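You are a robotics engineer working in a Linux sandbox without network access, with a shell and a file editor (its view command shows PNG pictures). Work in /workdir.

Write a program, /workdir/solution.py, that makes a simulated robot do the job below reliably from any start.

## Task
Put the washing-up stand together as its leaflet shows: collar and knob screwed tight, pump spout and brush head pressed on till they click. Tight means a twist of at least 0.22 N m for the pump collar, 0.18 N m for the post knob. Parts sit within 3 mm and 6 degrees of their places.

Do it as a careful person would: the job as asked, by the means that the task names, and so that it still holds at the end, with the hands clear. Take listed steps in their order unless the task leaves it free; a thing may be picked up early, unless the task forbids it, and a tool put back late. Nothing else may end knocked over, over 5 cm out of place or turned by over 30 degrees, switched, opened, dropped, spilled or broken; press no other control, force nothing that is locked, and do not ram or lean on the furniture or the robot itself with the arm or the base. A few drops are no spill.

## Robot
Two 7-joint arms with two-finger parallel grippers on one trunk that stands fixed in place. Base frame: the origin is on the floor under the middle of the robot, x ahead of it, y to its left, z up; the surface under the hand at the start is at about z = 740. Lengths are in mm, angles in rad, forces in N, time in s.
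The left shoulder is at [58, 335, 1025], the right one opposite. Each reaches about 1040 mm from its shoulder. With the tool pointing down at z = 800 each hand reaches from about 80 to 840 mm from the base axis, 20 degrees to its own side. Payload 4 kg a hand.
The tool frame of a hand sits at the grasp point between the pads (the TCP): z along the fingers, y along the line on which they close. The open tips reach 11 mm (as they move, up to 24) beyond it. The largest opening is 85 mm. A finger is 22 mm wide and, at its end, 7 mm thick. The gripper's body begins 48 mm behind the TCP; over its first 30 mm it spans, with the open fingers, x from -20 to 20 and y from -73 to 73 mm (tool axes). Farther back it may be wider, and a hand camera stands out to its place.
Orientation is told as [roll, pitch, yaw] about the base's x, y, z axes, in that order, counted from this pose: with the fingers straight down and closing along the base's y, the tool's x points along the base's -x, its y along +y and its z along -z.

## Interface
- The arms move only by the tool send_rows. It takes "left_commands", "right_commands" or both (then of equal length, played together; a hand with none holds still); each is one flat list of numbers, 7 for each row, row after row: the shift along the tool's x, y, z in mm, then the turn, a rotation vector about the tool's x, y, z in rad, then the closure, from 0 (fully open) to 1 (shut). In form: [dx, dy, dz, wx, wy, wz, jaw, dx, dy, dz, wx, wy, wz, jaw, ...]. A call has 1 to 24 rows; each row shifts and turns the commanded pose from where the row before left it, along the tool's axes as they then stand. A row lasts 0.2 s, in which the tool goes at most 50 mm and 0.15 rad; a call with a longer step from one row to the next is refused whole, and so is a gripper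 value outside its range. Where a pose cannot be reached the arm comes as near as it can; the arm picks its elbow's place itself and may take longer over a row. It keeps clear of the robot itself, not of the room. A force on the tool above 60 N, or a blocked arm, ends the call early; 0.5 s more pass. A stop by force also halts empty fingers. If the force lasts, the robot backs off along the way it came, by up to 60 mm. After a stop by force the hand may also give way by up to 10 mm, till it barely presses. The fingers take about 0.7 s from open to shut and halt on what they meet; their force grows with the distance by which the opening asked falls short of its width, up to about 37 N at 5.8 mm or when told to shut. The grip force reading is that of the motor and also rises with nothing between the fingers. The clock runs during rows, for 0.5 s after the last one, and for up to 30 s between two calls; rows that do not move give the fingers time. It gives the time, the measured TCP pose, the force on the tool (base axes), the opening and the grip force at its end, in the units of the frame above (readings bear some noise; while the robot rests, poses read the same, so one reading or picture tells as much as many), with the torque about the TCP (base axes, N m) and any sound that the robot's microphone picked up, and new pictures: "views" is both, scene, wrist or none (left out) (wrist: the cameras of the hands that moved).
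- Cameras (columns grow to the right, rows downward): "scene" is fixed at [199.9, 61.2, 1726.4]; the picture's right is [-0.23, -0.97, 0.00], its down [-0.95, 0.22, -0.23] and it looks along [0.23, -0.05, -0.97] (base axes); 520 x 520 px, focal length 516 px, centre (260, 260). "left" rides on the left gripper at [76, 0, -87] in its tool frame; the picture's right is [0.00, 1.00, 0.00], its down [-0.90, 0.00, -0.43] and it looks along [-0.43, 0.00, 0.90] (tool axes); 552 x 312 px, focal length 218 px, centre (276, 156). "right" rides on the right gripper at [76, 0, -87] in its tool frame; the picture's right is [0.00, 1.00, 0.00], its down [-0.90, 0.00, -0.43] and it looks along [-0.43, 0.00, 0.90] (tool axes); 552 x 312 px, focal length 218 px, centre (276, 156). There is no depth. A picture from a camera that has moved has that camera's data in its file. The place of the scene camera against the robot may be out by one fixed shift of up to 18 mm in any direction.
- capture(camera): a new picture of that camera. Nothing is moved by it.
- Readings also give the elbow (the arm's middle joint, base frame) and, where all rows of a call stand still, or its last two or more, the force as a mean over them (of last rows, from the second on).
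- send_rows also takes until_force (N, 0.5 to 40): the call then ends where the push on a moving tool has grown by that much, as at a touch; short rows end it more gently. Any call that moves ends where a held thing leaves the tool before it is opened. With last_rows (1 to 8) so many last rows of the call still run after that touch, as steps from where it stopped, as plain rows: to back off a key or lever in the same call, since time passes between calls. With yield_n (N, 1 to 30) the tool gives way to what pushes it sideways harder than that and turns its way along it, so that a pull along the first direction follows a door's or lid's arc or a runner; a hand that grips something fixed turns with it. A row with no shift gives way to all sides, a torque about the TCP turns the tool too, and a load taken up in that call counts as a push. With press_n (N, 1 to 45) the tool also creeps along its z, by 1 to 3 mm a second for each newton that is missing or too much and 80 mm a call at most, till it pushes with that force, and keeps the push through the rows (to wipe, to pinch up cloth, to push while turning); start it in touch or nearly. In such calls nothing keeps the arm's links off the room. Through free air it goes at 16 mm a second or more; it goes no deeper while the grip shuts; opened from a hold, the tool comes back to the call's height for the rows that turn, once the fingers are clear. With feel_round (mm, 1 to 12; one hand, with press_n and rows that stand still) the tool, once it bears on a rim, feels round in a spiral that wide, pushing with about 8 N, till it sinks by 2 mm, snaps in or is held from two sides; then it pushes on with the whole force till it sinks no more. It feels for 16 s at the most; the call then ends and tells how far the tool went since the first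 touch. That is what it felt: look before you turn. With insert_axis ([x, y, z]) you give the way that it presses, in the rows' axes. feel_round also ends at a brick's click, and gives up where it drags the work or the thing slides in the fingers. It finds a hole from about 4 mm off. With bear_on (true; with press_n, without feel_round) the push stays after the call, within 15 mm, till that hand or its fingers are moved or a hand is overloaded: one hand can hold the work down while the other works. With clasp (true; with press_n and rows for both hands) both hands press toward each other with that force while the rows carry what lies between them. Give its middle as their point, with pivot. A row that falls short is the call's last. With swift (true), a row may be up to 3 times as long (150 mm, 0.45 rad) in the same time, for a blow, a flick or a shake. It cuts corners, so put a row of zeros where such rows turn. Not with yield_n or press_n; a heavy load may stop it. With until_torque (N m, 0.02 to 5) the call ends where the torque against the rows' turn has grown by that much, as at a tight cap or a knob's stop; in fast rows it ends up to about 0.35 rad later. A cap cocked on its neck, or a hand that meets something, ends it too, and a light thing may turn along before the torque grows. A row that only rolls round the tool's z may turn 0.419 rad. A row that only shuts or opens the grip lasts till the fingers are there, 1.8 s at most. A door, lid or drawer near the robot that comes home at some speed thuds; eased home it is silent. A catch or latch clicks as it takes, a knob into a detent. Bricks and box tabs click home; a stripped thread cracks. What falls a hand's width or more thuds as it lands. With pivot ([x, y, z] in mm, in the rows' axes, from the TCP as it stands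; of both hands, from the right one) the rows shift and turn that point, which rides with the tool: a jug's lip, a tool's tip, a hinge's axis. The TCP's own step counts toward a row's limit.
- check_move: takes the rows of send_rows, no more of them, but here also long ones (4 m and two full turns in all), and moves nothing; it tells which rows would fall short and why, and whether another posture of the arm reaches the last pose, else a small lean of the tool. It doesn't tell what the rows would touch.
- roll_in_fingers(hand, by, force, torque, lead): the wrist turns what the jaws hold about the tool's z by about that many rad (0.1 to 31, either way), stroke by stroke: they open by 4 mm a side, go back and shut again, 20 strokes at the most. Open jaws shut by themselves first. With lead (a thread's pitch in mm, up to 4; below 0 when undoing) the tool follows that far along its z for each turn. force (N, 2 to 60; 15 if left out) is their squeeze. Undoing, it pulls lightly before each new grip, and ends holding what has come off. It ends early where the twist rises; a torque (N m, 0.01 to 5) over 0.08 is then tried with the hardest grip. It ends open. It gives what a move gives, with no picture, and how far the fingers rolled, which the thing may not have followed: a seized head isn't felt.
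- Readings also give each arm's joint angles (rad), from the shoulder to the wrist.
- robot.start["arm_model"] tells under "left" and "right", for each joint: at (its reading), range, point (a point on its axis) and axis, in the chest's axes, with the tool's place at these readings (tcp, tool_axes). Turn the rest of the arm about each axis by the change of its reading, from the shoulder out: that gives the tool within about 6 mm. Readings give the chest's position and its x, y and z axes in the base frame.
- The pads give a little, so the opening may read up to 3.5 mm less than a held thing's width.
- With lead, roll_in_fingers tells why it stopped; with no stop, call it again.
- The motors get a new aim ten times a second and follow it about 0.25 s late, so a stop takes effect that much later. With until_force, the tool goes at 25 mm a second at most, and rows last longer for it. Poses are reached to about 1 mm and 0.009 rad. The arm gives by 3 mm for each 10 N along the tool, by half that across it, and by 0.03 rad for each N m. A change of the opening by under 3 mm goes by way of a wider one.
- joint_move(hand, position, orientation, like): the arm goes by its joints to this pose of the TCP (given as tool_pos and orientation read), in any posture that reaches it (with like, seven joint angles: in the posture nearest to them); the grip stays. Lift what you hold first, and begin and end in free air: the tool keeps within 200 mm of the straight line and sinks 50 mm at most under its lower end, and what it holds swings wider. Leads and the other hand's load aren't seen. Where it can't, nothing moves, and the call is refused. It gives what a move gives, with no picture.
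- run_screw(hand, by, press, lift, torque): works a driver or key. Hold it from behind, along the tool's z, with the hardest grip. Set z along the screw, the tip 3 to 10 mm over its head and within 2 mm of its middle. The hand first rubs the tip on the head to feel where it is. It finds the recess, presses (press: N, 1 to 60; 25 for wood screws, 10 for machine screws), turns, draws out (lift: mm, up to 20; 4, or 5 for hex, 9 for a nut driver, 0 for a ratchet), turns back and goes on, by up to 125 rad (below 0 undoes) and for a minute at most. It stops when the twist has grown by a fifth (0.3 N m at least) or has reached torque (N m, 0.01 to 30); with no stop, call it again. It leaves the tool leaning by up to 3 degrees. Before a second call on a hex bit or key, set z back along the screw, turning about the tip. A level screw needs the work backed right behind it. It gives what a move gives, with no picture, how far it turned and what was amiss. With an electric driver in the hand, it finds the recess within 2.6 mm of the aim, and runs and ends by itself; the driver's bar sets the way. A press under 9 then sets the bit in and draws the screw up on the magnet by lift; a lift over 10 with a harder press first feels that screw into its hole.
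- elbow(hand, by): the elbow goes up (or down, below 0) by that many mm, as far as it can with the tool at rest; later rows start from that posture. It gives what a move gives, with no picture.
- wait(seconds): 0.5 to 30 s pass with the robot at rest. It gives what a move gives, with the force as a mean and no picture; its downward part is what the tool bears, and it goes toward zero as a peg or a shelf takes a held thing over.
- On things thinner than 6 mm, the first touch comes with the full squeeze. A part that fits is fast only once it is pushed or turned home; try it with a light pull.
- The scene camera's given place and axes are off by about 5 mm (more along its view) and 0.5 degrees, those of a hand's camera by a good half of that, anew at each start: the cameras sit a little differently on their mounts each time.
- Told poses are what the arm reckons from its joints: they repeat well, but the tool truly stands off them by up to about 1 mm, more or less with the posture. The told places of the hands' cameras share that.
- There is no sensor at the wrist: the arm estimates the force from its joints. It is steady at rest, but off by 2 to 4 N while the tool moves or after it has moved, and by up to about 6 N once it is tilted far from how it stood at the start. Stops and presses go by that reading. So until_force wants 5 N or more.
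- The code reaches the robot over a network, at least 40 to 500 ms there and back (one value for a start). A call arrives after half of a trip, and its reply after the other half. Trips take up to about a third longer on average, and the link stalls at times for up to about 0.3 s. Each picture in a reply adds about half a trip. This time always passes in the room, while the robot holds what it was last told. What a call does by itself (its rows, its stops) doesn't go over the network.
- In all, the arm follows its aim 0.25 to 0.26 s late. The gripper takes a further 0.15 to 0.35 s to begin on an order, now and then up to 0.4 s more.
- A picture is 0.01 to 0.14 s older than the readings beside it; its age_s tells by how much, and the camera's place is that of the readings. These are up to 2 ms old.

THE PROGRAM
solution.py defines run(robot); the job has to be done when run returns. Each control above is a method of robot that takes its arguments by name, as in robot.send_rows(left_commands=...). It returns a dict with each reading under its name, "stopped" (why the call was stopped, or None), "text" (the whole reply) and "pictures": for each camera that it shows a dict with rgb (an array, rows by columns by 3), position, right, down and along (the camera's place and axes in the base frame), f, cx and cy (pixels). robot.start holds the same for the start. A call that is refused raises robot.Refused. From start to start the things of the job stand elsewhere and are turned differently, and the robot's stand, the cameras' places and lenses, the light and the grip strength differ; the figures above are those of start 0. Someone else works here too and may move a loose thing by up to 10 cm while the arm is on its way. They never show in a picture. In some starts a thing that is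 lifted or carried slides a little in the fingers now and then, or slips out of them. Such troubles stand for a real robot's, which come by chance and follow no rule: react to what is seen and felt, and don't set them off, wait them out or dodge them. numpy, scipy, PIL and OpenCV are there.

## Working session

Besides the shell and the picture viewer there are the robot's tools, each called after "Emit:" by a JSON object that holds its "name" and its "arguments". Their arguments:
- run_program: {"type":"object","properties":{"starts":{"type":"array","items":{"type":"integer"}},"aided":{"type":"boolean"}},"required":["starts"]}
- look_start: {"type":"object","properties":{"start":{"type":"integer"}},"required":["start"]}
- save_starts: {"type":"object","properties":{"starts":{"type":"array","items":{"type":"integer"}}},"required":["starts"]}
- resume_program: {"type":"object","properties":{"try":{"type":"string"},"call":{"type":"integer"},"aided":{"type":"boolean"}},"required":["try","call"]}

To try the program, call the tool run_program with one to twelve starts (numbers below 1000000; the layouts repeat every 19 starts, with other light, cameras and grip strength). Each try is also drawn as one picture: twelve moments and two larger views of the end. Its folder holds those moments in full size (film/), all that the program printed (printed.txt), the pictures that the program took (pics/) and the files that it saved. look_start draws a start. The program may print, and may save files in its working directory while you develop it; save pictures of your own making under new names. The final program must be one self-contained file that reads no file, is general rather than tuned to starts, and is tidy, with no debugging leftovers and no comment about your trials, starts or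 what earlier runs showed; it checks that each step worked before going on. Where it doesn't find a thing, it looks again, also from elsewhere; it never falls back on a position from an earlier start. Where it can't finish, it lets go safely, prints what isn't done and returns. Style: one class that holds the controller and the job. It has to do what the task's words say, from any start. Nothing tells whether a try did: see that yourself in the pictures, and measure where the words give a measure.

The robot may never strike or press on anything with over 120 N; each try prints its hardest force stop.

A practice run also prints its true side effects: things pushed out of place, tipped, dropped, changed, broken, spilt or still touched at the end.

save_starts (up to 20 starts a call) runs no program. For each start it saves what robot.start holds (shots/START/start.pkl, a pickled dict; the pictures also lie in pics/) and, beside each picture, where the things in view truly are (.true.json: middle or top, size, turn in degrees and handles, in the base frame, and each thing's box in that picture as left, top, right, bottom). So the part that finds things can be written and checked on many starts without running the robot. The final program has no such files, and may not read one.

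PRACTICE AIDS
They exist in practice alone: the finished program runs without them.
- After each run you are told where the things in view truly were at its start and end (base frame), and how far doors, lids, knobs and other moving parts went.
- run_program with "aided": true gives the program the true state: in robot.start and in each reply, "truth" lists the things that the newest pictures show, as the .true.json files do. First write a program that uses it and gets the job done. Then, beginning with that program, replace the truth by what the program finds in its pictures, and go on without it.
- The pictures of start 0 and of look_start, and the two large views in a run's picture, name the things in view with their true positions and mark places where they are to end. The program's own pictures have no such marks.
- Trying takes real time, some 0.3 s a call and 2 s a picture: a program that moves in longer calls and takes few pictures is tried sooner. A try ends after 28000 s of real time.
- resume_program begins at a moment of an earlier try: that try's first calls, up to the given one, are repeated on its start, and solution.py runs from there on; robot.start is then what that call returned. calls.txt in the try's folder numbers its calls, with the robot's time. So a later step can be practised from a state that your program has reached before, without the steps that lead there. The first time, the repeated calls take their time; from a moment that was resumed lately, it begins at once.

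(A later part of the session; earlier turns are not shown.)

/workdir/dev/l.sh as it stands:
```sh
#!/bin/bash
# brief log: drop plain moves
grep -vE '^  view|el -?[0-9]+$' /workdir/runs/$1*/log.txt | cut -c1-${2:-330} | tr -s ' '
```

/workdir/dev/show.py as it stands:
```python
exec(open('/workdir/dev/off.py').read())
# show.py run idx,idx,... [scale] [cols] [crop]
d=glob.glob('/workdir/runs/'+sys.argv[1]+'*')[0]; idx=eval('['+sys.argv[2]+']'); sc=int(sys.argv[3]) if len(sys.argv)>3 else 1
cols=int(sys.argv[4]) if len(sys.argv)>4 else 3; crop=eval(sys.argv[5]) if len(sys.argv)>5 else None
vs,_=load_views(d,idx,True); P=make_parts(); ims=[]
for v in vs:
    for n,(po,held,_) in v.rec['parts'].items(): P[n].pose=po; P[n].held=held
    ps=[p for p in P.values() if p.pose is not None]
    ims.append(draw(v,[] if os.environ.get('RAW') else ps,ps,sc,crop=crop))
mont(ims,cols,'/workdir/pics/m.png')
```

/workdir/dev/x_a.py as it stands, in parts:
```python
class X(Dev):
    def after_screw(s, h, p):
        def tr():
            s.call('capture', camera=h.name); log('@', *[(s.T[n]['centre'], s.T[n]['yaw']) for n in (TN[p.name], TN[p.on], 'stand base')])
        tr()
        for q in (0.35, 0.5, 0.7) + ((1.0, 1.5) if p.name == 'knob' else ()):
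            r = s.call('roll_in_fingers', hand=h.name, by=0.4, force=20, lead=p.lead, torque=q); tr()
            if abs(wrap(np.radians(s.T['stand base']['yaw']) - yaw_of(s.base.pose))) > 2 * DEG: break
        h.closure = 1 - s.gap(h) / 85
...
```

Emit:
{"name": "run_program", "arguments": {"starts": [20,23,25,28], "aided": true}}

```text
start 20: the program ran to its end; ended at 1156 s after 503 calls; force stops 0; side effects: none; picture: runs/018_start20/film.png
truly, at the start (base frame, mm): stand base middle [466.0, 72.0, 753.0], turned 81.0 degrees; soap flask middle [622.0, 311.0, 787.0], turned 6.0 degrees; pump insert middle [546.0, -123.0, 798.0], turned -102.0 degrees; sponge grid middle [329.0, 111.0, 748.0], turned 9.0 degrees; brush pot middle [423.0, -137.0, 761.0], turned 129.0 degrees; brush handle middle [316.0, -300.0, 801.0], turned 153.0 degrees; square post middle [535.0, -178.0, 867.0], turned -102.0 degrees; cloth bar middle [320.0, -84.0, 753.0], turned 106.0 degrees; pump collar middle [307.0, 330.0, 748.0], turned 41.0 degrees; pump spout middle [435.0, 349.0, 752.0], turned -89.0 degrees; brush head middle [409.0, -241.0, 758.0], turned 46.0 degrees; post knob middle [238.0, -175.0, 749.0], turned -158.0 degrees; packing block middle [541.0, -151.0, 775.0], turned -102.0 degrees; link piece middle [545.0, -295.0, 747.0], turned -90.0 degrees; stand leaflet middle [751.0, 8.0, 873.0], turned -105.0 degrees; power block middle [615.0, -297.0, 751.0], turned -90.0 degrees
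truly, at the end (base frame, mm): stand base middle [466.0, 71.0, 753.0], turned 81.0 degrees; soap flask middle [464.0, -15.0, 799.0], turned -10.0 degrees; sponge grid middle [489.0, 68.0, 768.0], turned 81.0 degrees; brush pot middle [494.0, 154.0, 773.0], turned 140.0 degrees; brush handle middle [494.0, 154.0, 820.0], turned -175.0 degrees; square post middle [430.0, 77.0, 843.0], turned -12.0 degrees; cloth bar middle [430.0, 78.0, 929.0], turned 78.0 degrees; pump collar middle [464.0, -15.0, 844.0], turned 52.0 degrees; pump spout middle [475.0, -17.0, 877.0], turned 81.0 degrees; brush head middle [494.0, 154.0, 888.0], turned 52.0 degrees; post knob middle [430.0, 77.0, 937.0], turned 158.0 degrees

start 23: the program ran to its end; ended at 869 s after 465 calls; force stops 0; side effects: none; picture: runs/018_start23/film.png
truly, at the start (base frame, mm): stand base middle [535.0, 35.0, 753.0], turned -90.0 degrees; soap flask middle [491.0, 292.0, 787.0], turned -112.0 degrees; pump insert middle [527.0, -135.0, 798.0], turned -100.0 degrees; sponge grid middle [361.0, 259.0, 748.0], turned 92.0 degrees; brush pot middle [405.0, -278.0, 761.0], turned 44.0 degrees; brush handle middle [489.0, -293.0, 801.0], turned -71.0 degrees; square post middle [517.0, -191.0, 867.0], turned -100.0 degrees; cloth bar middle [380.0, -38.0, 753.0], turned 46.0 degrees; pump collar middle [645.0, 90.0, 748.0], turned -32.0 degrees; pump spout middle [620.0, 270.0, 752.0], turned 127.0 degrees; brush head middle [416.0, 104.0, 758.0], turned -24.0 degrees; post knob middle [414.0, -173.0, 749.0], turned -75.0 degrees; packing block middle [522.0, -163.0, 775.0], turned -100.0 degrees; stand leaflet middle [836.0, 79.0, 873.0], turned -75.0 degrees
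truly, at the end (base frame, mm): stand base middle [535.0, 35.0, 753.0], turned -90.0 degrees; soap flask middle [523.0, 120.0, 799.0], turned -91.0 degrees; pump insert middle [523.0, 120.0, 822.0], turned -63.0 degrees; sponge grid middle [511.0, 35.0, 768.0], turned 89.0 degrees; brush pot middle [521.0, -49.0, 773.0], turned 58.0 degrees; brush handle middle [521.0, -49.0, 820.0], turned -40.0 degrees; square post middle [518.0, -186.0, 867.0], turned -100.0 degrees; cloth bar middle [380.0, -38.0, 753.0], turned 46.0 degrees; pump collar middle [523.0, 120.0, 844.0], turned -43.0 degrees; pump spout middle [511.0, 120.0, 876.0], turned -89.0 degrees; brush head middle [416.0, 104.0, 758.0], turned -24.0 degrees; post knob middle [414.0, -173.0, 749.0], turned -75.0 degrees; packing block middle [523.0, -159.0, 775.0], turned -100.0 degrees
EXC

start 25: the program ran to its end; ended at 357 s after 179 calls; force stops 0; side effects: none; picture: runs/018_start25/film.png
truly, at the start (base frame, mm): stand base middle [431.0, 43.0, 753.0], turned -92.0 degrees; soap flask middle [553.0, 339.0, 787.0], turned 87.0 degrees; pump insert middle [524.0, -129.0, 750.0], turned -60.0 degrees; sponge grid middle [395.0, 342.0, 748.0], turned 151.0 degrees; brush pot middle [342.0, -203.0, 761.0], turned -71.0 degrees; brush handle middle [554.0, 97.0, 801.0], turned 77.0 degrees; square post middle [474.0, -237.0, 867.0], turned -101.0 degrees; cloth bar middle [262.0, -192.0, 753.0], turned 95.0 degrees; pump collar middle [315.0, 136.0, 748.0], turned 171.0 degrees; pump spout middle [346.0, 218.0, 752.0], turned -6.0 degrees; brush head middle [301.0, 52.0, 758.0], turned 30.0 degrees; post knob middle [432.0, 249.0, 749.0], turned -172.0 degrees; packing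 block middle [479.0, -210.0, 775.0], turned -101.0 degrees; link piece middle [545.0, -295.0, 747.0], turned -90.0 degrees; stand leaflet middle [715.0, 41.0, 873.0], turned -93.0 degrees; power block middle [615.0, -297.0, 751.0], turned -90.0 degrees
truly, at the end (base frame, mm): stand base middle [431.0, 44.0, 753.0], turned -92.0 degrees; soap flask middle [422.0, 129.0, 799.0], turned 88.0 degrees; pump insert middle [524.0, -129.0, 750.0], turned -60.0 degrees; sponge grid middle [407.0, 45.0, 768.0], turned 88.0 degrees; brush pot middle [414.0, -41.0, 773.0], turned -88.0 degrees; brush handle middle [554.0, 97.0, 801.0], turned 77.0 degrees; square post middle [474.0, -237.0, 867.0], turned -101.0 degrees; cloth bar middle [262.0, -192.0, 753.0], turned 95.0 degrees; pump collar middle [315.0, 136.0, 748.0], turned 171.0 degrees; pump spout middle [346.0, 218.0, 752.0], turned -6.0 degrees; brush head middle [301.0, 52.0, 758.0], turned 30.0 degrees; packing block middle [479.0, -210.0, 775.0], turned -101.0 degrees; link piece middle [545.0, -295.0, 747.0], turned -90.0 degrees; stand leaflet middle [715.0, 41.0, 873.0], turned -93.0 degrees; power block middle [615.0, -297.0, 751.0], turned -90.0 degrees; link piece middle [685.0, -300.0, 747.0], turned -90.0 degrees
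EXC

start 28: the program ran to its end; ended at 691 s after 354 calls; force stops 0; side effects: none; picture: runs/018_start28/film.png
truly, at the start (base frame, mm): stand base middle [467.0, 109.0, 753.0], turned -89.0 degrees; soap flask middle [322.0, 260.0, 787.0], turned -107.0 degrees; pump insert middle [493.0, -85.0, 798.0], turned -89.0 degrees; sponge grid middle [623.0, 116.0, 748.0], turned -150.0 degrees; brush pot middle [334.0, -113.0, 761.0], turned 73.0 degrees; brush handle middle [286.0, -194.0, 801.0], turned 20.0 degrees; square post middle [494.0, -141.0, 867.0], turned -89.0 degrees; cloth bar middle [370.0, 35.0, 753.0], turned -90.0 degrees; pump collar middle [532.0, 319.0, 748.0], turned -131.0 degrees; pump spout middle [329.0, 142.0, 752.0], turned -4.0 degrees; brush head middle [373.0, -188.0, 758.0], turned 16.0 degrees; post knob middle [295.0, 21.0, 749.0], turned 43.0 degrees; packing block middle [494.0, -113.0, 775.0], turned -89.0 degrees; link piece middle [595.0, -245.0, 747.0], turned -90.0 degrees; power block middle [665.0, -247.0, 751.0], turned -90.0 degrees
truly, at the end (base frame, mm): stand base middle [467.0, 109.0, 753.0], turned -89.0 degrees; soap flask middle [454.0, 194.0, 799.0], turned -89.0 degrees; pump insert middle [453.0, 193.0, 822.0], turned -127.0 degrees; sponge grid middle [443.0, 108.0, 768.0], turned 91.0 degrees; brush pot middle [455.0, 23.0, 773.0], turned 98.0 degrees; brush handle middle [455.0, 23.0, 820.0], turned 31.0 degrees; square post middle [494.0, -141.0, 867.0], turned -89.0 degrees; cloth bar middle [337.0, -15.0, 753.0], turned -84.0 degrees; pump collar middle [454.0, 194.0, 844.0], turned -172.0 degrees; pump spout middle [441.0, 192.0, 876.0], turned -86.0 degrees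; brush head middle [373.0, -188.0, 758.0], turned 16.0 degrees; post knob middle [295.0, 21.0, 749.0], turned 43.0 degrees; packing block middle [494.0, -113.0, 775.0], turned -89.0 degrees; stand leaflet middle [801.0, 44.0, 873.0], turned -85.0 degrees
EXC
```

```bash
cd /workdir; for d in runs/018*; do echo $d; grep -E "^(plan|FIND|in_place|sink|[A-Za-z]*Error)" $d/log.txt | cut -c1-140 | tr -s ' ' | tr '\n' ';'; echo; done
```

```text
runs/018_start20
plan flask ('left', 1.9, 'tilt', 0);sink True;in_place flask True [ 0.31 0.53 -0.53] 0.1;plan grid ('right', 5.5, 'tilt', 0);sink True;in_place grid True [ 0.52 -0.08 0.52] 1.1;plan pot ('right', 4.9, 'tilt', 0);sink True;in_place pot True [ 1.03 0.21 -0.31] 1.0;plan insert ('right', 7.3, 'tilt', 10);sink True;in_place insert True [ 0.6 -0.04 1.53] 0.7;plan handle ('right', 1.8, 'tilt', 0);sink True;in_place handle True [ 0.47 -1.25 -1.44] 0.2;plan collar ('right', 5.8, 'tilt', 0);sink True;in_place collar True [-0.06 -0.07 -0.16] 2.1;plan spout ('left', 5.3, 'tilt', 0);sink True;in_place spout False [ -1.47 -0.09 -11.72] 6.5;plan head ('left', 2.4, 'tilt', 0);sink True;in_place head False [ 0.05 -2.61 -21.64] 3.8;plan post ('right', 1.7, 'tilt', 0);sink True;in_place post True [ 0.49 -0.35 -0.1 ] 0.2;plan bar ('left', 3.9, 'tilt', 0);sink True;in_place bar True [-0.28 -0.35 0.01] 0.8;plan knob ('left', 3.6, 'tilt', 0);sink True;in_place knob False [-0.83 0.59 4.06] 1.5;
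runs/018_start23
plan flask ('left', 1.9, 'tilt', 0);sink True;in_place flask True [ 0.06 -0.64 -0.15] 0.3;plan grid ('right', 5.3, 'tilt', 0);sink True;in_place grid True [ 0.02 -0.16 0.27] 1.0;plan pot ('right', 5.6, 'tilt', 0);sink True;in_place pot False [ 0.96 -0.09 -0.66] 7.0;plan insert ('left', 7.7, 'tilt', 10);plan insert ('left', 7.7, 'tilt', 10);plan insert ('left', 7.7, 'tilt', 10);plan insert ('left', 7.7, 'tilt', 10);plan insert ('left', 7.7, 'tilt', 10);plan insert ('left', 7.3, 'tilt', 10);sink True;in_place insert False [ 2.38 -2.25 1.51] 1.7;plan handle ('right', 1.8, 'tilt', 0);sink True;in_place handle False [-2.15 3.17 -1.72] 0.2;plan collar ('left', 3.5, 'tilt', 0);sink True;in_place collar True [-0.73 0.2 0.06] 1.8;plan spout ('left', 4.6, 'tilt', 0);sink True;FIND AGAIN spout at [513.27 119.59 861.61] yaw -89.8 lean 0.9 | true [511.0, 120.0, 876.0] -89.0 0;plan spout ('left', 5.8, 'tilt', 0);FIND AGAIN spout at [ 417.78 -157.78 752. ] yaw 174.2 lean 0.0 | true [511.0, 120.0, 876.0] -89.0 0;LookupError: spout;RuntimeError: the spout is not to be seen;
runs/018_start25
plan flask ('left', 1.9, 'tilt', 0);sink False;in_place flask False [0.55 0.43 5.71] 3.7;plan grid ('left', 5.9, 'tilt', 0);sink True;in_place grid True [-0.01 0.39 0.3 ] 0.3;plan pot ('left', 4.8, 'tilt', 0);sink True;in_place pot True [-0.1 0.63 -0.07] 1.1;plan insert None;RuntimeError: neither hand can bring the insert to its place;
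runs/018_start28
plan flask ('right', 1.9, 'tilt', 0);sink True;in_place flask True [-0.14 -0.03 0.15] 0.3;plan grid ('left', 6.2, 'tilt', 0);sink True;in_place grid True [0.28 0.41 0.24] 0.1;plan pot ('left', 5.0, 'tilt', 0);sink True;in_place pot True [-0.01 0.8 -0.58] 1.3;plan insert ('left', 8.0, 'tilt', 20);sink True;in_place insert True [-0.66 -2.28 1.19] 2.0;plan handle ('right', 1.5, 'tilt', 0);sink True;in_place handle False [ 0.65 1.59 -3.44] 1.2;plan collar ('left', 3.2, 'tilt', 0);sink True;in_place collar True [-0.34 -0.2 -0.04] 1.6;plan spout ('right', 4.2, 'tilt', 0);FIND AGAIN bar at [371.18 34.43 753. ] yaw 90.1 lean 0.0 | true [337.0, -15.0, 753.0] -84.0 0;plan spout ('right', 4.2, 'tilt', 0);sink True;FIND AGAIN spout at [444.96 193.24 860.81] yaw -88.4 lean 0.6 | true [441.0, 192.0, 876.0] -86.0 0;plan spout None;RuntimeError: neither hand can bring the spout to its place;
```

```bash
cd /workdir && for d in runs/018*; do echo $d $(stat -c %y $d/v000.pkl $d/cp_*.pkl $d/log.txt | cut -c12-16 | sort | tr '\n' ' '); done; dev/l.sh 018_start20 250 | sed -n '/plan collar/,$p' | grep -vE "^(measure|plan|==)|elbow" | sed 's/roll_in_fingers/roll/; s/force=20//; s/the commanded pose is now the measured one//'
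```

```text
runs/018_start20 14:56 15:02 15:03 15:05 15:06 15:07 15:15 15:18 15:20 15:21 15:23 15:33 15:33
runs/018_start23 14:56 15:02 15:03 15:05 15:09 15:11 15:19 15:23
runs/018_start25 14:56 15:04 15:05 15:07 15:07
runs/018_start28 14:56 15:02 15:03 15:05 15:06 15:08 15:16 15:19
grip collar [60, 61] 0.80 slid [-0.98 -0.02 1.02] 0.4 0.93 used [-0.42 -0. 0. ] 0.0 0.88
press collar [8. 3.] {} left [ 0.42 -0.41 7.46] F [-1.8, -3.8, 8.3]
sink True
@ {'name': 'pump collar', 'centre': [464.0, -14.0, 851.0], 'size': [39.0, 39.0, 16.0], 'yaw': 65.0, 'tilt': 0, 'foot_top_z': [843.0, 859.0]} {'name': 'soap flask', 'centre': [464.0, -14.0, 799.0], 'size': [52.0, 52.0, 94.0], 'yaw': -9.0, 'tilt': 0, '
 #256 455s roll r by=2.4  lead=3 torque=0.35 | 464.5 -13.3 864.1 | 0.2 0.2 123.2 F 0 -1 -1 Tz 0.14 g 57.5 el -125 fingers rolled: 2.409 strokes: 2
 #259 471s roll r by=2.4  lead=3 torque=0.35 | 464.2 -13.8 863.2 | 0.1 0.1 150.0 F 0 -1 0 Tz 0.13 g 58.0 el -150 fingers rolled: 2.409 strokes: 2
 #261 485s roll r by=2.4  lead=3 torque=0.35 | 464.4 -14.9 862.2 | -0.2 0.0 149.8 F 0 1 0 Tz 0.08 g 58.0 el -153 fingers rolled: 2.409 strokes: 2
 #263 500s roll r by=2.4  lead=3 torque=0.35 | 464.5 -15.2 861.8 | 0.1 -0.2 150.3 F 1 -2 -1 Tz 0.09 g 58.0 el -153 fingers rolled: 2.409 strokes: 2
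 #265 514s roll r by=2.4  lead=3 torque=0.35 | 465.0 -14.9 860.1 | -0.2 0.1 149.7 F 1 -1 0 Tz 0.08 g 57.5 el -153 fingers rolled: 2.409 strokes: 2
 #267 528s roll r by=2.4  lead=3 torque=0.35 | 463.9 -14.5 860.2 | 0.1 -0.1 150.3 F -1 -2 0 Tz -0.03 g 57.5 el -153 fingers rolled: 2.409 strokes: 2
 #269 541s roll r by=2.4  lead=3 torque=0.35 | 464.7 -14.7 859.0 | -0.1 -0.1 149.6 F 0 -1 -1 Tz 0.08 g 57.5 el -153 fingers rolled: 2.409 strokes: 2
 #271 564s roll r by=2.4  lead=3 torque=0.35 | 465.1 -13.9 860.4 | 0.3 -0.4 -152.7 F 0 -1 0 Tz 0.07 g 56.8 el -185 fingers rolled: 1.833 strokes: 3 stopped: the twist at the wrist rose to the torque asked for
@ ([463.0, -14.0, 844.0], 54.0) ([463.0, -14.0, 799.0], -8.0) ([466.0, 72.0, 753.0], 81.0)
 #273 577s roll r by=0.4  lead=3 torque=0.35 | 465.1 -14.3 860.4 | 0.2 -0.2 -166.8 F -2 -2 -1 Tz 0.05 g 57.5 el -178 fingers rolled: 0.157 strokes: 2 stopped: the twist at the wrist rose to the torque asked for
@ ([464.0, -14.0, 844.0], 54.0) ([464.0, -14.0, 799.0], -8.0) ([466.0, 72.0, 753.0], 81.0)
 #275 583s roll r by=0.4  lead=3 torque=0.5 | 464.9 -14.6 860.4 | 0.2 0.0 170.7 F 0 -2 0 Tz -0.06 g 58.0 el -166 fingers rolled: 0.401 strokes: 1
@ ([464.0, -14.0, 844.0], 51.0) ([464.0, -14.0, 799.0], -11.0) ([466.0, 72.0, 753.0], 81.0)
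 #277 590s roll r by=0.4  lead=3 torque=0.7 | 465.1 -13.8 859.6 | 0.2 0.0 147.6 F 1 0 0 Tz 0.06 g 57.5 el -152 fingers rolled: 0.401 strokes: 1
@ ([464.0, -14.0, 844.0], 51.0) ([464.0, -14.0, 799.0], -11.0) ([466.0, 72.0, 753.0], 81.0)
in_place collar True [-0.06 -0.07 -0.16] 2.1
grip spout [68, 69] 0.72 slid [ 0.18 -0.01 -0.35] 1.6 0.81 used [-0.16 -0.04 -0. ] 0.0 0.73
press spout [8. 1.9] {} left [0.15 0.01 8.96] F [-2.5, 2.3, 7.3]
sink True
@ {'name': 'pump spout', 'centre': [476.0, -17.0, 882.0], 'size': [24.0, 48.0, 24.0], 'yaw': 80.0, 'tilt': 0, 'foot_top_z': [870.0, 894.0]} {'name': 'pump insert', 'centre': [463.0, -14.0, 822.0], 'size': [28.0, 28.0, 108.0], 'yaw': -147.0, 'tilt': 0
 #313 647s l 10r press_n=18 | 464.5 -13.9 890.6 | -0.2 -0.7 -8.8 F -3 6 18 Tz 0.11 g 24.0 el 192 heard: snap
press spout [18 2] {} left [-0.16 0.41 -0.94] F [-2.7, 6.1, 17.7]
press spout [26 2] {} left [ 2.66 -0.16 -15.13] F [-1.6, 6.5, 23.0]
press spout [34 2] {} left [ 2.86 -0.36 -15.33] F [-4.6, 9.1, 34.6]
press spout [42 2] {} left [ 2.91 -0.47 -15.43] F [-5.3, 10.3, 42.7]
 #318 658s l 1r | 467.3 -14.9 877.2 | -0.2 -1.0 -8.5 F 1 2 1 Tz 0.12 g 38.5 el 190 heard: pop
in_place spout False [ -1.47 -0.09 -11.72] 6.5
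grip head [76, 77] 0.76 slid [-0.04 -0.06 -0.28] -0.4 0.77 used [-0.08 -0.04 -0. ] -0.0 0.76
press head [8. 1.7] {} left [ 0.68 -0.49 5.97] F [-0.1, 0.5, 6.6]
sink True
@ {'name': 'brush head', 'centre': [495.0, 155.0, 893.0], 'size': [43.0, 43.0, 36.0], 'yaw': 59.0, 'tilt': 0, 'foot_top_z': [875.0, 911.0]} {'name': 'brush handle', 'centre': [494.0, 154.0, 820.0], 'size': [30.0, 30.0, 121.0], 'yaw': -169.0, 'tilt': 
 #351 708s l 10r press_n=18 | 496.3 154.3 893.9 | -0.1 0.1 155.6 F -1 0 17 Tz 0.11 g 41.5 el 218 heard: snap
press head [18 2] {} left [ 1.74 -1.3 0.07] F [-1.1, -0.2, 16.9]
press head [26 2] {} left [ 3.4 -1.77 -11.14] F [1.5, 0.9, 22.7]
press head [34 2] {} left [ 4.22 -2.3 -17.04] F [-0.2, 1.8, 34.2]
press head [42 2] {} left [ 5.43 -2.95 -18.84] F [-2.2, 2.7, 42.6]
in_place head False [ 0.05 -2.61 -21.64] 3.8
grip post [84, 85] 0.86 slid [-1.03 -0.08 0.01] -0.3 0.89 used [-1.04 0.38 0. ] -0.4 0.90
press post [8. 3.] {} left [0.24 0.47 0.04] F [-0.9, -2.1, 7.8]
sink True
in_place post True [ 0.49 -0.35 -0.1 ] 0.2
grip bar [91, 92] 0.94 slid [ 0.21 0.01 -0.18] 0.3 0.94 used [ 0.03 0.02 -0. ] 0.0 0.94
press bar [8. 3.] {} left [-0.2 -0.85 0.66] F [0.8, 0.2, 1.0]
sink True
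in_place bar True [-0.28 -0.35 0.01] 0.8
grip knob [98, 99] 0.78 slid [-1.16 0.03 2.82] 2.2 0.82 used [-0.11 -0.04 0. ] 0.0 0.78
press knob [8. 1.8] {} left [ 0.23 -0.84 5.57] F [0.4, 3.3, 9.4]
sink True
@ {'name': 'post knob', 'centre': [430.0, 75.0, 943.0], 'size': [27.0, 27.0, 19.0], 'yaw': -172.0, 'tilt': 1, 'foot_top_z': [934.0, 953.0]} {'name': 'cloth bar', 'centre': [430.0, 75.0, 929.0], 'size': [150.0, 22.0, 26.0], 'yaw': 81.0, 'tilt': 1, 'fo
 #451 875s roll l by=2.4  lead=2 torque=0.32 | 430.2 77.8 957.0 | 0.2 -0.4 -56.5 F -1 1 1 Tz -0.05 g 40.5 el 339 fingers rolled: 2.409 strokes: 2
 #454 894s roll l by=2.4  lead=2 torque=0.32 | 429.2 77.8 956.9 | 0.1 -0.2 75.7 F -1 2 -1 Tz 0.09 g 40.5 el 284 fingers rolled: 2.409 strokes: 2
 #456 908s roll l by=2.4  lead=2 torque=0.32 | 429.6 78.1 956.1 | -0.2 -0.2 76.3 F 1 1 1 Tz 0.08 g 40.8 el 285 fingers rolled: 2.409 strokes: 2
 #458 922s roll l by=2.4  lead=2 torque=0.32 | 430.2 77.8 955.7 | 0.1 0.1 76.2 F 1 2 1 Tz -0.11 g 39.5 el 286 fingers rolled: 2.409 strokes: 2
 #460 936s roll l by=2.4  lead=2 torque=0.32 | 429.0 78.5 954.8 | -0.2 0.0 75.8 F -1 0 2 Tz 0.21 g 40.8 el 287 fingers rolled: 2.409 strokes: 2
 #462 950s roll l by=2.4  lead=2 torque=0.32 | 430.2 77.8 954.5 | 0.0 0.1 76.3 F -1 3 0 Tz 0.07 g 40.8 el 287 fingers rolled: 2.409 strokes: 2
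 #464 964s roll l by=2.4  lead=2 torque=0.32 | 430.3 78.2 953.8 | -0.2 -0.1 76.0 F 1 0 2 Tz 0.08 g 40.8 el 287 fingers rolled: 2.409 strokes: 2
 #466 979s roll l by=2.4  lead=2 torque=0.32 | 431.3 78.0 953.4 | 0.1 -0.1 75.7 F 1 0 1 Tz 0.18 g 40.8 el 287 fingers rolled: 2.409 strokes: 2
 #468 993s roll l by=2.4  lead=2 torque=0.32 | 430.9 78.2 953.5 | 0.2 0.4 76.0 F -1 1 0 Tz 0.14 g 40.5 el 289 fingers rolled: 2.409 strokes: 2
 #470 1007s roll l by=2.4  lead=2 torque=0.32 | 430.1 77.7 953.7 | -0.2 -0.1 76.5 F 1 1 0 Tz 0.01 g 40.8 el 287 fingers rolled: 2.409 strokes: 2
 #472 1021s roll l by=2.4  lead=2 torque=0.32 | 429.7 78.7 953.4 | 0.1 -0.2 76.0 F -1 1 -1 Tz 0.12 g 40.5 el 287 fingers rolled: 2.409 strokes: 2
 #474 1035s roll l by=2.4  lead=2 torque=0.32 | 430.8 77.9 953.7 | 0.2 0.0 76.0 F 2 3 1 Tz 0.24 g 40.8 el 288 fingers rolled: 2.409 strokes: 2
 #476 1049s roll l by=2.4  lead=2 torque=0.32 | 430.4 78.1 953.2 | -0.1 0.2 75.9 F 2 0 1 Tz -0.07 g 40.8 el 289 fingers rolled: 2.409 strokes: 2
 #478 1064s roll l by=2.4  lead=2 torque=0.32 | 429.8 77.6 953.9 | -0.2 -0.1 76.0 F -2 1 0 Tz 0.01 g 40.8 el 288 fingers rolled: 2.409 strokes: 2
 #480 1078s roll l by=2.4  lead=2 torque=0.32 | 430.4 78.1 953.0 | -0.1 0.1 76.1 F 1 2 1 Tz 0.19 g 40.8 el 289 fingers rolled: 2.409 strokes: 2
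 #482 1100s roll l by=2.4  lead=2 torque=0.32 | 431.5 78.2 955.1 | 0.1 -0.2 141.0 F 0 1 -1 Tz 0.05 g 39.5 el 261 fingers rolled: 1.833 strokes: 3 stopped: the twist at the wrist rose to the torque asked for
@ ([430.0, 77.0, 937.0], 161.0) ([430.0, 77.0, 929.0], 79.0) ([466.0, 71.0, 753.0], 81.0)
 #484 1114s roll l by=0.4  lead=2 torque=0.35 | 431.1 78.5 955.2 | 0.0 -0.2 115.4 F 1 2 0 Tz -0.06 g 40.5 el 271 fingers rolled: 0.401 strokes: 2
@ ([430.0, 77.0, 937.0], 160.0) ([430.0, 77.0, 929.0], 78.0) ([466.0, 71.0, 753.0], 81.0)
 #486 1120s roll l by=0.4  lead=2 torque=0.5 | 431.6 78.5 955.3 | 0.0 -0.2 92.5 F 1 2 0 Tz 0.03 g 40.0 el 281 fingers rolled: 0.401 strokes: 1
@ ([430.0, 77.0, 937.0], 160.0) ([430.0, 77.0, 929.0], 79.0) ([466.0, 71.0, 753.0], 81.0)
 #488 1127s roll l by=0.4  lead=2 torque=0.7 | 431.3 78.5 955.2 | 0.0 0.0 69.6 F -1 2 1 Tz 0.18 g 40.8 el 291 fingers rolled: 0.401 strokes: 1
@ ([430.0, 77.0, 937.0], 160.0) ([430.0, 77.0, 929.0], 78.0) ([466.0, 71.0, 753.0], 81.0)
 #490 1132s roll l by=0.4  lead=2 torque=1.0 | 431.8 78.3 954.1 | 0.2 0.0 46.7 F 1 1 1 Tz 0.3 g 40.8 el 301 fingers rolled: 0.401 strokes: 1
@ ([430.0, 77.0, 937.0], 159.0) ([430.0, 77.0, 929.0], 78.0) ([466.0, 71.0, 753.0], 81.0)
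 #492 1138s roll l by=0.4  lead=2 torque=1.5 | 431.9 78.2 954.2 | 0.2 0.1 23.7 F 1 1 2 Tz 0.03 g 40.5 el 312 fingers rolled: 0.401 strokes: 1
@ ([430.0, 77.0, 937.0], 158.0) ([430.0, 78.0, 929.0], 78.0) ([466.0, 71.0, 753.0], 81.0)
in_place knob False [-0.83 0.59 4.06] 1.5
```

```bash
cd /workdir
grep -A16 "plan insert" runs/018_start23/log.txt | head -19 | grep -v '  view' | cut -c1-190 | tr -s ' '; echo; sed -n '/plan flask/,/in_place/p' runs/018_start25/log.txt | grep -E "^(measure|press|grip)|feel" | cut -c1-210 | tr -s ' '
```

```text
plan insert ('left', 7.7, 'tilt', 10)
 #169 310s l 1r | 420.2 369.6 1250.8 | 0.1 0.2 -180.0 F 1 1 0 Tz 0.01 g 38.9 el 329
 #170 314s r 15r | 468.6 -230.5 1102.4 | -0.2 0.3 -145.4 F -1 1 1 Tz -0.06 g 59.6 el -308
 #171 317s r 14r | 380.9 -519.7 1199.7 | -0.1 0.1 -179.8 F -2 1 1 Tz -0.07 g 59.6 el -351
 #172 321s l 15r | 503.5 80.0 1097.7 | 0.0 -5.7 -148.9 F 2 1 1 Tz 0.08 g 38.9 el 224
 #173 324s l 14r | 565.3 -133.6 897.5 | -0.1 -10.0 -114.0 F 3 1 0 Tz -0.04 g 38.9 el 94
 #176 327s l 5r | 529.0 -117.9 897.2 | -0.1 -10.0 -113.9 F 2 2 0 Tz -0.07 g 38.9 el 100
measure insert True [43, 44] moved [ 1.33 -0.16 -0.04] belief [0.45, 0.43] at [ 525.51 -128.39 797.96] yaw 81.1 lean 0.3 | true [527.0, -135.0, 798.0] -100.0 0
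 #179 331s l 11r until_force=9 | 526.1 -125.8 851.0 | 0.1 -9.6 -113.9 F 1 3 1 Tz 0.04 g 38.9 el 87
 #180 332s l 1r | 527.0 -126.4 850.8 | 0.2 -9.6 -114.0 F 3 2 2 Tz -0.01 g 15.2 el 87
measure insert False [45] moved [0. 0. 0.] belief [0.28] at [ 525.51 -128.39 797.96] yaw 81.1 lean 0.3 | true [525.0, -135.0, 798.0] -99.0 2
 #183 335s l 1r | 527.0 -126.4 850.9 | 0.2 -9.6 -114.0 F 3 2 2 Tz -0.03 g 38.9 el 87
 #184 337s l 5r | 529.4 -118.5 898.4 | 0.2 -9.5 -113.9 F 1 1 0 Tz -0.09 g 38.9 el 99
plan insert ('left', 7.7, 'tilt', 10)
 #185 339s l 1r | 529.2 -118.8 898.4 | 0.2 -9.6 -114.0 F 1 1 1 Tz 0.01 g 38.9 el 99
 #186 340s l 5r | 566.1 -134.3 897.5 | 0.1 -9.6 -113.9 F 1 2 0 Tz 0.0 g 38.9 el 90

measure flask True [22, 23] moved [-0.17 -2.14 -0.05] belief [0.86, 0.82] at [553.07 338.65 786.95] yaw 87.6 lean 0.0 | true [553.0, 339.0, 787.0] 87.0 0
measure flask True [24] moved [-0.79 0.12 0. ] belief [0.81] at [552.27 338.77 786.95] yaw 91.0 lean 0.0 | true [553.0, 339.0, 787.0] 87.0 0
grip flask [25, 26] 0.75 slid [ 1. -0.02 0.25] 0.7 0.76 used [ 0.06 -0.04 0. ] 0.0 0.75
measure base True [25, 26] moved [0.23 0.07 0.14] belief [0.9, 0.93] at [431.24 43.33 753.14] yaw -91.8 lean 0.0 | true [431.0, 43.0, 753.0] -92.0 0
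press flask [8. 3.] {} left [-0.9 -0.34 12.01] F [-2.2, 0.8, 5.8]
 #96 220s l 5r press_n=8 feel_round=3 | 419.5 128.9 823.2 | 0.2 1.7 175.0 F 2 -1 -3 Tz 0.16 g 52.1 el 216 the left tool went since the first touch: [-2.0, 0.4, 0.6] stopped in row 5 (left hand): it sank and b
press flask [8 1] {'feel_round': 3} left [-1.28 -0.34 12.62] F [2.4, -1.3, -3.1]
grip flask [28, 29] 0.76 slid [0.61 0.01 0.24] 0.6 0.77 used [-0.01 0. 0. ] 0.0 0.76
measure base True [28, 29] moved [ 0.15 -0.07 -0.03] belief [0.89, 0.93] at [431.39 43.26 753.11] yaw -91.8 lean 0.0 | true [431.0, 43.0, 753.0] -92.0 0
press flask [8. 3.] {} left [-0.91 0.32 11.84] F [-2.3, -0.3, 7.4]
 #109 251s l 5r press_n=8 feel_round=3 | 420.9 133.6 812.4 | 4.4 0.7 177.6 F 1 0 -1 Tz 0.06 g 52.1 el 237 the left tool went since the first touch: [-0.8, 5.2, -9.9] stopped in row 5 (left hand): it sank and 
press flask [8 1] {'feel_round': 3} left [-1.28 0.27 2.02] F [1.0, -0.5, -1.3]
press flask [8. 1.2] {} left [-1.17 0.31 1.6 ] F [-0.5, 0.4, 5.4]
measure base True [30, 31] moved [-0.17 0.88 -0.19] belief [0.93, 0.95] at [431.21 44.14 752.92] yaw -91.9 lean 0.0 | true [431.0, 44.0, 753.0] -92.0 0
measure flask True [30, 31] moved [1.47 0.05 3.8 ] belief [0.47, 0.45] at [422.03 131.92 804.53] yaw 87.7 lean 3.7 | true [422.0, 129.0, 799.0] 88.0 0
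```

```bash
cd /workdir && grep -E "^search (block|insert|post)" runs/018*/log.txt | cut -c10-140 | tr -s ' '; grep -hE "^measure (spout|head|knob|handle|pot|insert|bar)" runs/018_start20/log.txt | cut -c9-160 | tr -s ' '; RAW=1 python3 dev/show.py 018_start20 68,69,71,72,76,77,79,80,98,99,107,108 2 4 "(170,0,370,215)"
```

```text
start20/log.txt:search block True 0.9 at [ 541.38 -151.29 775. ] yaw 78.2 lean 0.0 | true [541.0, -151.0, 775.0] -102.0 0
start20/log.txt:search post True 0.89 at [ 535.51 -179.01 867. ] yaw 77.4 lean 0.0 | true [535.0, -178.0, 867.0] -102.0 0
start20/log.txt:search insert True 0.84 at [ 546.67 -123.93 798. ] yaw 78.2 lean 0.0 | true [546.0, -123.0, 798.0] -102.0 0
start23/log.txt:search block True 0.91 at [ 522.58 -162.48 775. ] yaw 80.2 lean 0.0 | true [522.0, -163.0, 775.0] -100.0 0
start23/log.txt:search post True 0.9 at [ 517.86 -190.13 867. ] yaw 80.2 lean 0.0 | true [517.0, -191.0, 867.0] -100.0 0
start23/log.txt:search insert True 0.79 at [ 527.13 -135.02 798. ] yaw 81.7 lean 0.0 | true [527.0, -135.0, 798.0] -100.0 0
start25/log.txt:search block True 0.9 at [ 479.06 -208.92 775. ] yaw 79.3 lean 0.0 | true [479.0, -210.0, 775.0] -101.0 0
start25/log.txt:search post True 0.82 at [ 473.6 -236.17 867. ] yaw 79.9 lean 0.0 | true [474.0, -237.0, 867.0] -101.0 0
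start25/log.txt:search insert True 0.81 at [ 524.24 -128. 750.76] yaw 28.3 lean 82.0 | true [524.0, -129.0, 750.0] -60.0 82
start28/log.txt:search block True 0.81 at [ 494.77 -113.16 775. ] yaw 91.6 lean 0.0 | true [494.0, -113.0, 775.0] -89.0 0
start28/log.txt:search post True 0.77 at [ 495.14 -140.86 867. ] yaw 93.8 lean 0.0 | true [494.0, -141.0, 867.0] -89.0 0
start28/log.txt:search insert True 0.78 at [493.98 -85.53 798. ] yaw 91.6 lean 0.0 | true [493.0, -85.0, 798.0] -89.0 0
pot True [36, 37] moved [-0.03 0.39 -0.36] belief [0.71, 0.71] at [ 423.09 -137.06 760.64] yaw -5.5 lean 0.0 | true [423.0, -137.0, 761.0] 129.0 0
pot True [38] moved [-0.05 -0.6 -0. ] belief [0.66] at [ 423.05 -137.65 760.64] yaw -5.5 lean 0.0 | true [423.0, -137.0, 761.0] 129.0 0
pot True [41, 42] moved [-0.72 0.86 -0.2 ] belief [0.71, 0.64] at [494.04 153.76 772.64] yaw 5.9 lean 1.0 | true [494.0, 154.0, 773.0] 141.0 0
insert True [43, 44] moved [-0.48 -0.48 0.04] belief [0.74, 0.75] at [ 546.28 -124.52 798.04] yaw 77.2 lean 0.1 | true [546.0, -123.0, 798.0] -102.0 0
insert True [45] moved [0.38 0.82 0. ] belief [0.6] at [ 546.24 -124.54 798.04] yaw 77.1 lean 0.9 | true [546.0, -123.0, 798.0] -102.0 0
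insert True [48, 49] moved [0.27 0.98 1.47] belief [0.8, 0.75] at [464.55 -14.11 823.13] yaw 36.0 lean 0.7 | true [464.0, -14.0, 822.0] -143.0 0
handle True [50, 51] moved [ 0.25 0.07 -0.04] belief [0.59, 0.72] at [ 316.63 -299.95 800.46] yaw 12.9 lean 0.0 | true [316.0, -300.0, 801.0] 153.0 0
handle True [52] moved [-0.2 0.05 -0. ] belief [0.71] at [ 316.43 -299.89 800.46] yaw 12.9 lean 0.0 | true [316.0, -300.0, 801.0] 153.0 0
pot True [53, 54] moved [ 0.11 -0.49 0.01] belief [0.74, 0.64] at [494.14 153.28 772.65] yaw 5.9 lean 1.0 | true [494.0, 154.0, 773.0] 141.0 0
pot True [55, 56] moved [-0.56 0.25 -0.01] belief [0.72, 0.74] at [493.59 153.52 772.65] yaw 5.9 lean 1.0 | true [494.0, 154.0, 773.0] 140.0 0
handle True [55, 56] moved [-0.42 -0.96 -3.15] belief [0.65, 0.62] at [494.69 154.07 817.71] yaw 50.8 lean 0.2 | true [494.0, 155.0, 820.0] -169.0 0
spout True [65, 66] moved [-1.99 -0.15 0.11] belief [0.61, 0.63] at [435.19 350.03 752.11] yaw -87.7 lean 0.0 | true [435.0, 349.0, 752.0] -89.0 0
spout True [67] moved [-0.26 0.41 -0. ] belief [0.73] at [434.92 350.47 752.11] yaw -87.8 lean 0.0 | true [435.0, 350.0, 752.0] -88.0 0
insert True [68, 69] moved [ 1.1 -0.21 0.01] belief [0.56, 0.67] at [465.06 -14.25 823.15] yaw 36.0 lean 0.2 | true [463.0, -14.0, 822.0] -147.0 0
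insert False [71, 72] moved [0. 0. 0.] belief [0.01, 0.01] at [465.06 -14.25 823.15] yaw 36.0 lean 0.2 | true [463.0, -15.0, 822.0] -146.0 0
spout True [71, 72] moved [-3.04 -1.06 3.71] belief [0.45, 0.39] at [477.91 -15.88 864.25] yaw 86.3 lean 6.5 | true [475.0, -17.0, 877.0] 81.0 0
head True [73, 74] moved [-1.2 -0.07 0.08] belief [0.61, 0.81] at [ 409.38 -240.38 758.08] yaw -7.4 lean 0.0 | true [409.0, -241.0, 758.0] 46.0 0
head True [75] moved [-0.31 0.25 0. ] belief [0.79] at [ 409.07 -240.13 758.08] yaw -7.4 lean 0.0 | true [409.0, -241.0, 758.0] 46.0 0
handle True [76, 77] moved [-0.13 0.09 0.01] belief [0.66, 0.69] at [494.2 154.92 817.72] yaw 50.8 lean 1.0 | true [494.0, 155.0, 820.0] -169.0 0
handle True [79, 80] moved [-0.27 -0.18 0. ] belief [0.0, 0.62] at [493.93 154.75 817.72] yaw 50.8 lean 1.0 | true [494.0, 154.0, 820.0] -175.0 0
head True [79, 80] moved [-1.96 1.86 -3.1 ] belief [0.45, 0.47] at [497.26 154.58 865.53] yaw 5.5 lean 3.8 | true [494.0, 154.0, 888.0] 52.0 0
bar True [88, 89] moved [0.29 0.48 0.02] belief [0.83, 0.94] at [320.34 -84.01 753.02] yaw 106.5 lean 0.0 | true [320.0, -84.0, 753.0] 106.0 0
bar True [90] moved [-0.44 -0.06 0. ] belief [0.91] at [319.9 -84.06 753.02] yaw 106.7 lean 0.0 | true [319.0, -84.0, 753.0] 107.0 0
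bar True [93, 94] moved [ 0.5 0.71 -0.64] belief [0.75, 0.9] at [430.44 77.67 929.38] yaw 81.0 lean 0.8 | true [430.0, 77.0, 929.0] 81.0 0
knob True [95, 96] moved [1.74 0.81 0.14] belief [0.63, 0.74] at [ 238.86 -174.96 749.64] yaw 4.1 lean 0.0 | true [238.0, -175.0, 749.0] -158.0 0
knob True [97] moved [-0.34 0.51 -0. ] belief [0.79] at [ 238.53 -174.45 749.64] yaw 4.1 lean 0.0 | true [238.0, -175.0, 750.0] -158.0 0
bar True [98, 99] moved [-0.37 -0.3 -0.01] belief [0.76, 0.89] at [430.06 77.37 929.37] yaw 80.9 lean 0.8 | true [430.0, 77.0, 929.0] 81.0 0
bar True [101, 102] moved [ 0.3 0.98 -0.19] belief [0.82, 0.89] at [430.37 78.35 929.18] yaw 77.8 lean 0.8 | true [430.0, 78.0, 929.0] 78.0 0
knob True [101, 102] moved [-0.42 0.26 3.87] belief [0.6, 0.65] at [429.43 77.71 941.74] yaw 80.7 lean 1.5 | true [430.0, 77.0, 937.0] 158.0 0Traceback (most recent call last):
  File "/workdir/dev/show.py", line 5, in <module>
    vs,_=load_views(d,idx,True); P=make_parts(); ims=[]
         ~~~~~~~~~~^^^^^^^^^^^^
  File "<string>", line 13, in load_views
  File "/workdir/dev/mont.py", line 2, in load
    def load(f): return pickle.load(open(f,'rb'))
                                    ~~~~^^^^^^^^
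FileNotFoundError: [Errno 2] No such file or directory: '/workdir/runs/018_start20/v107.pkl'
```

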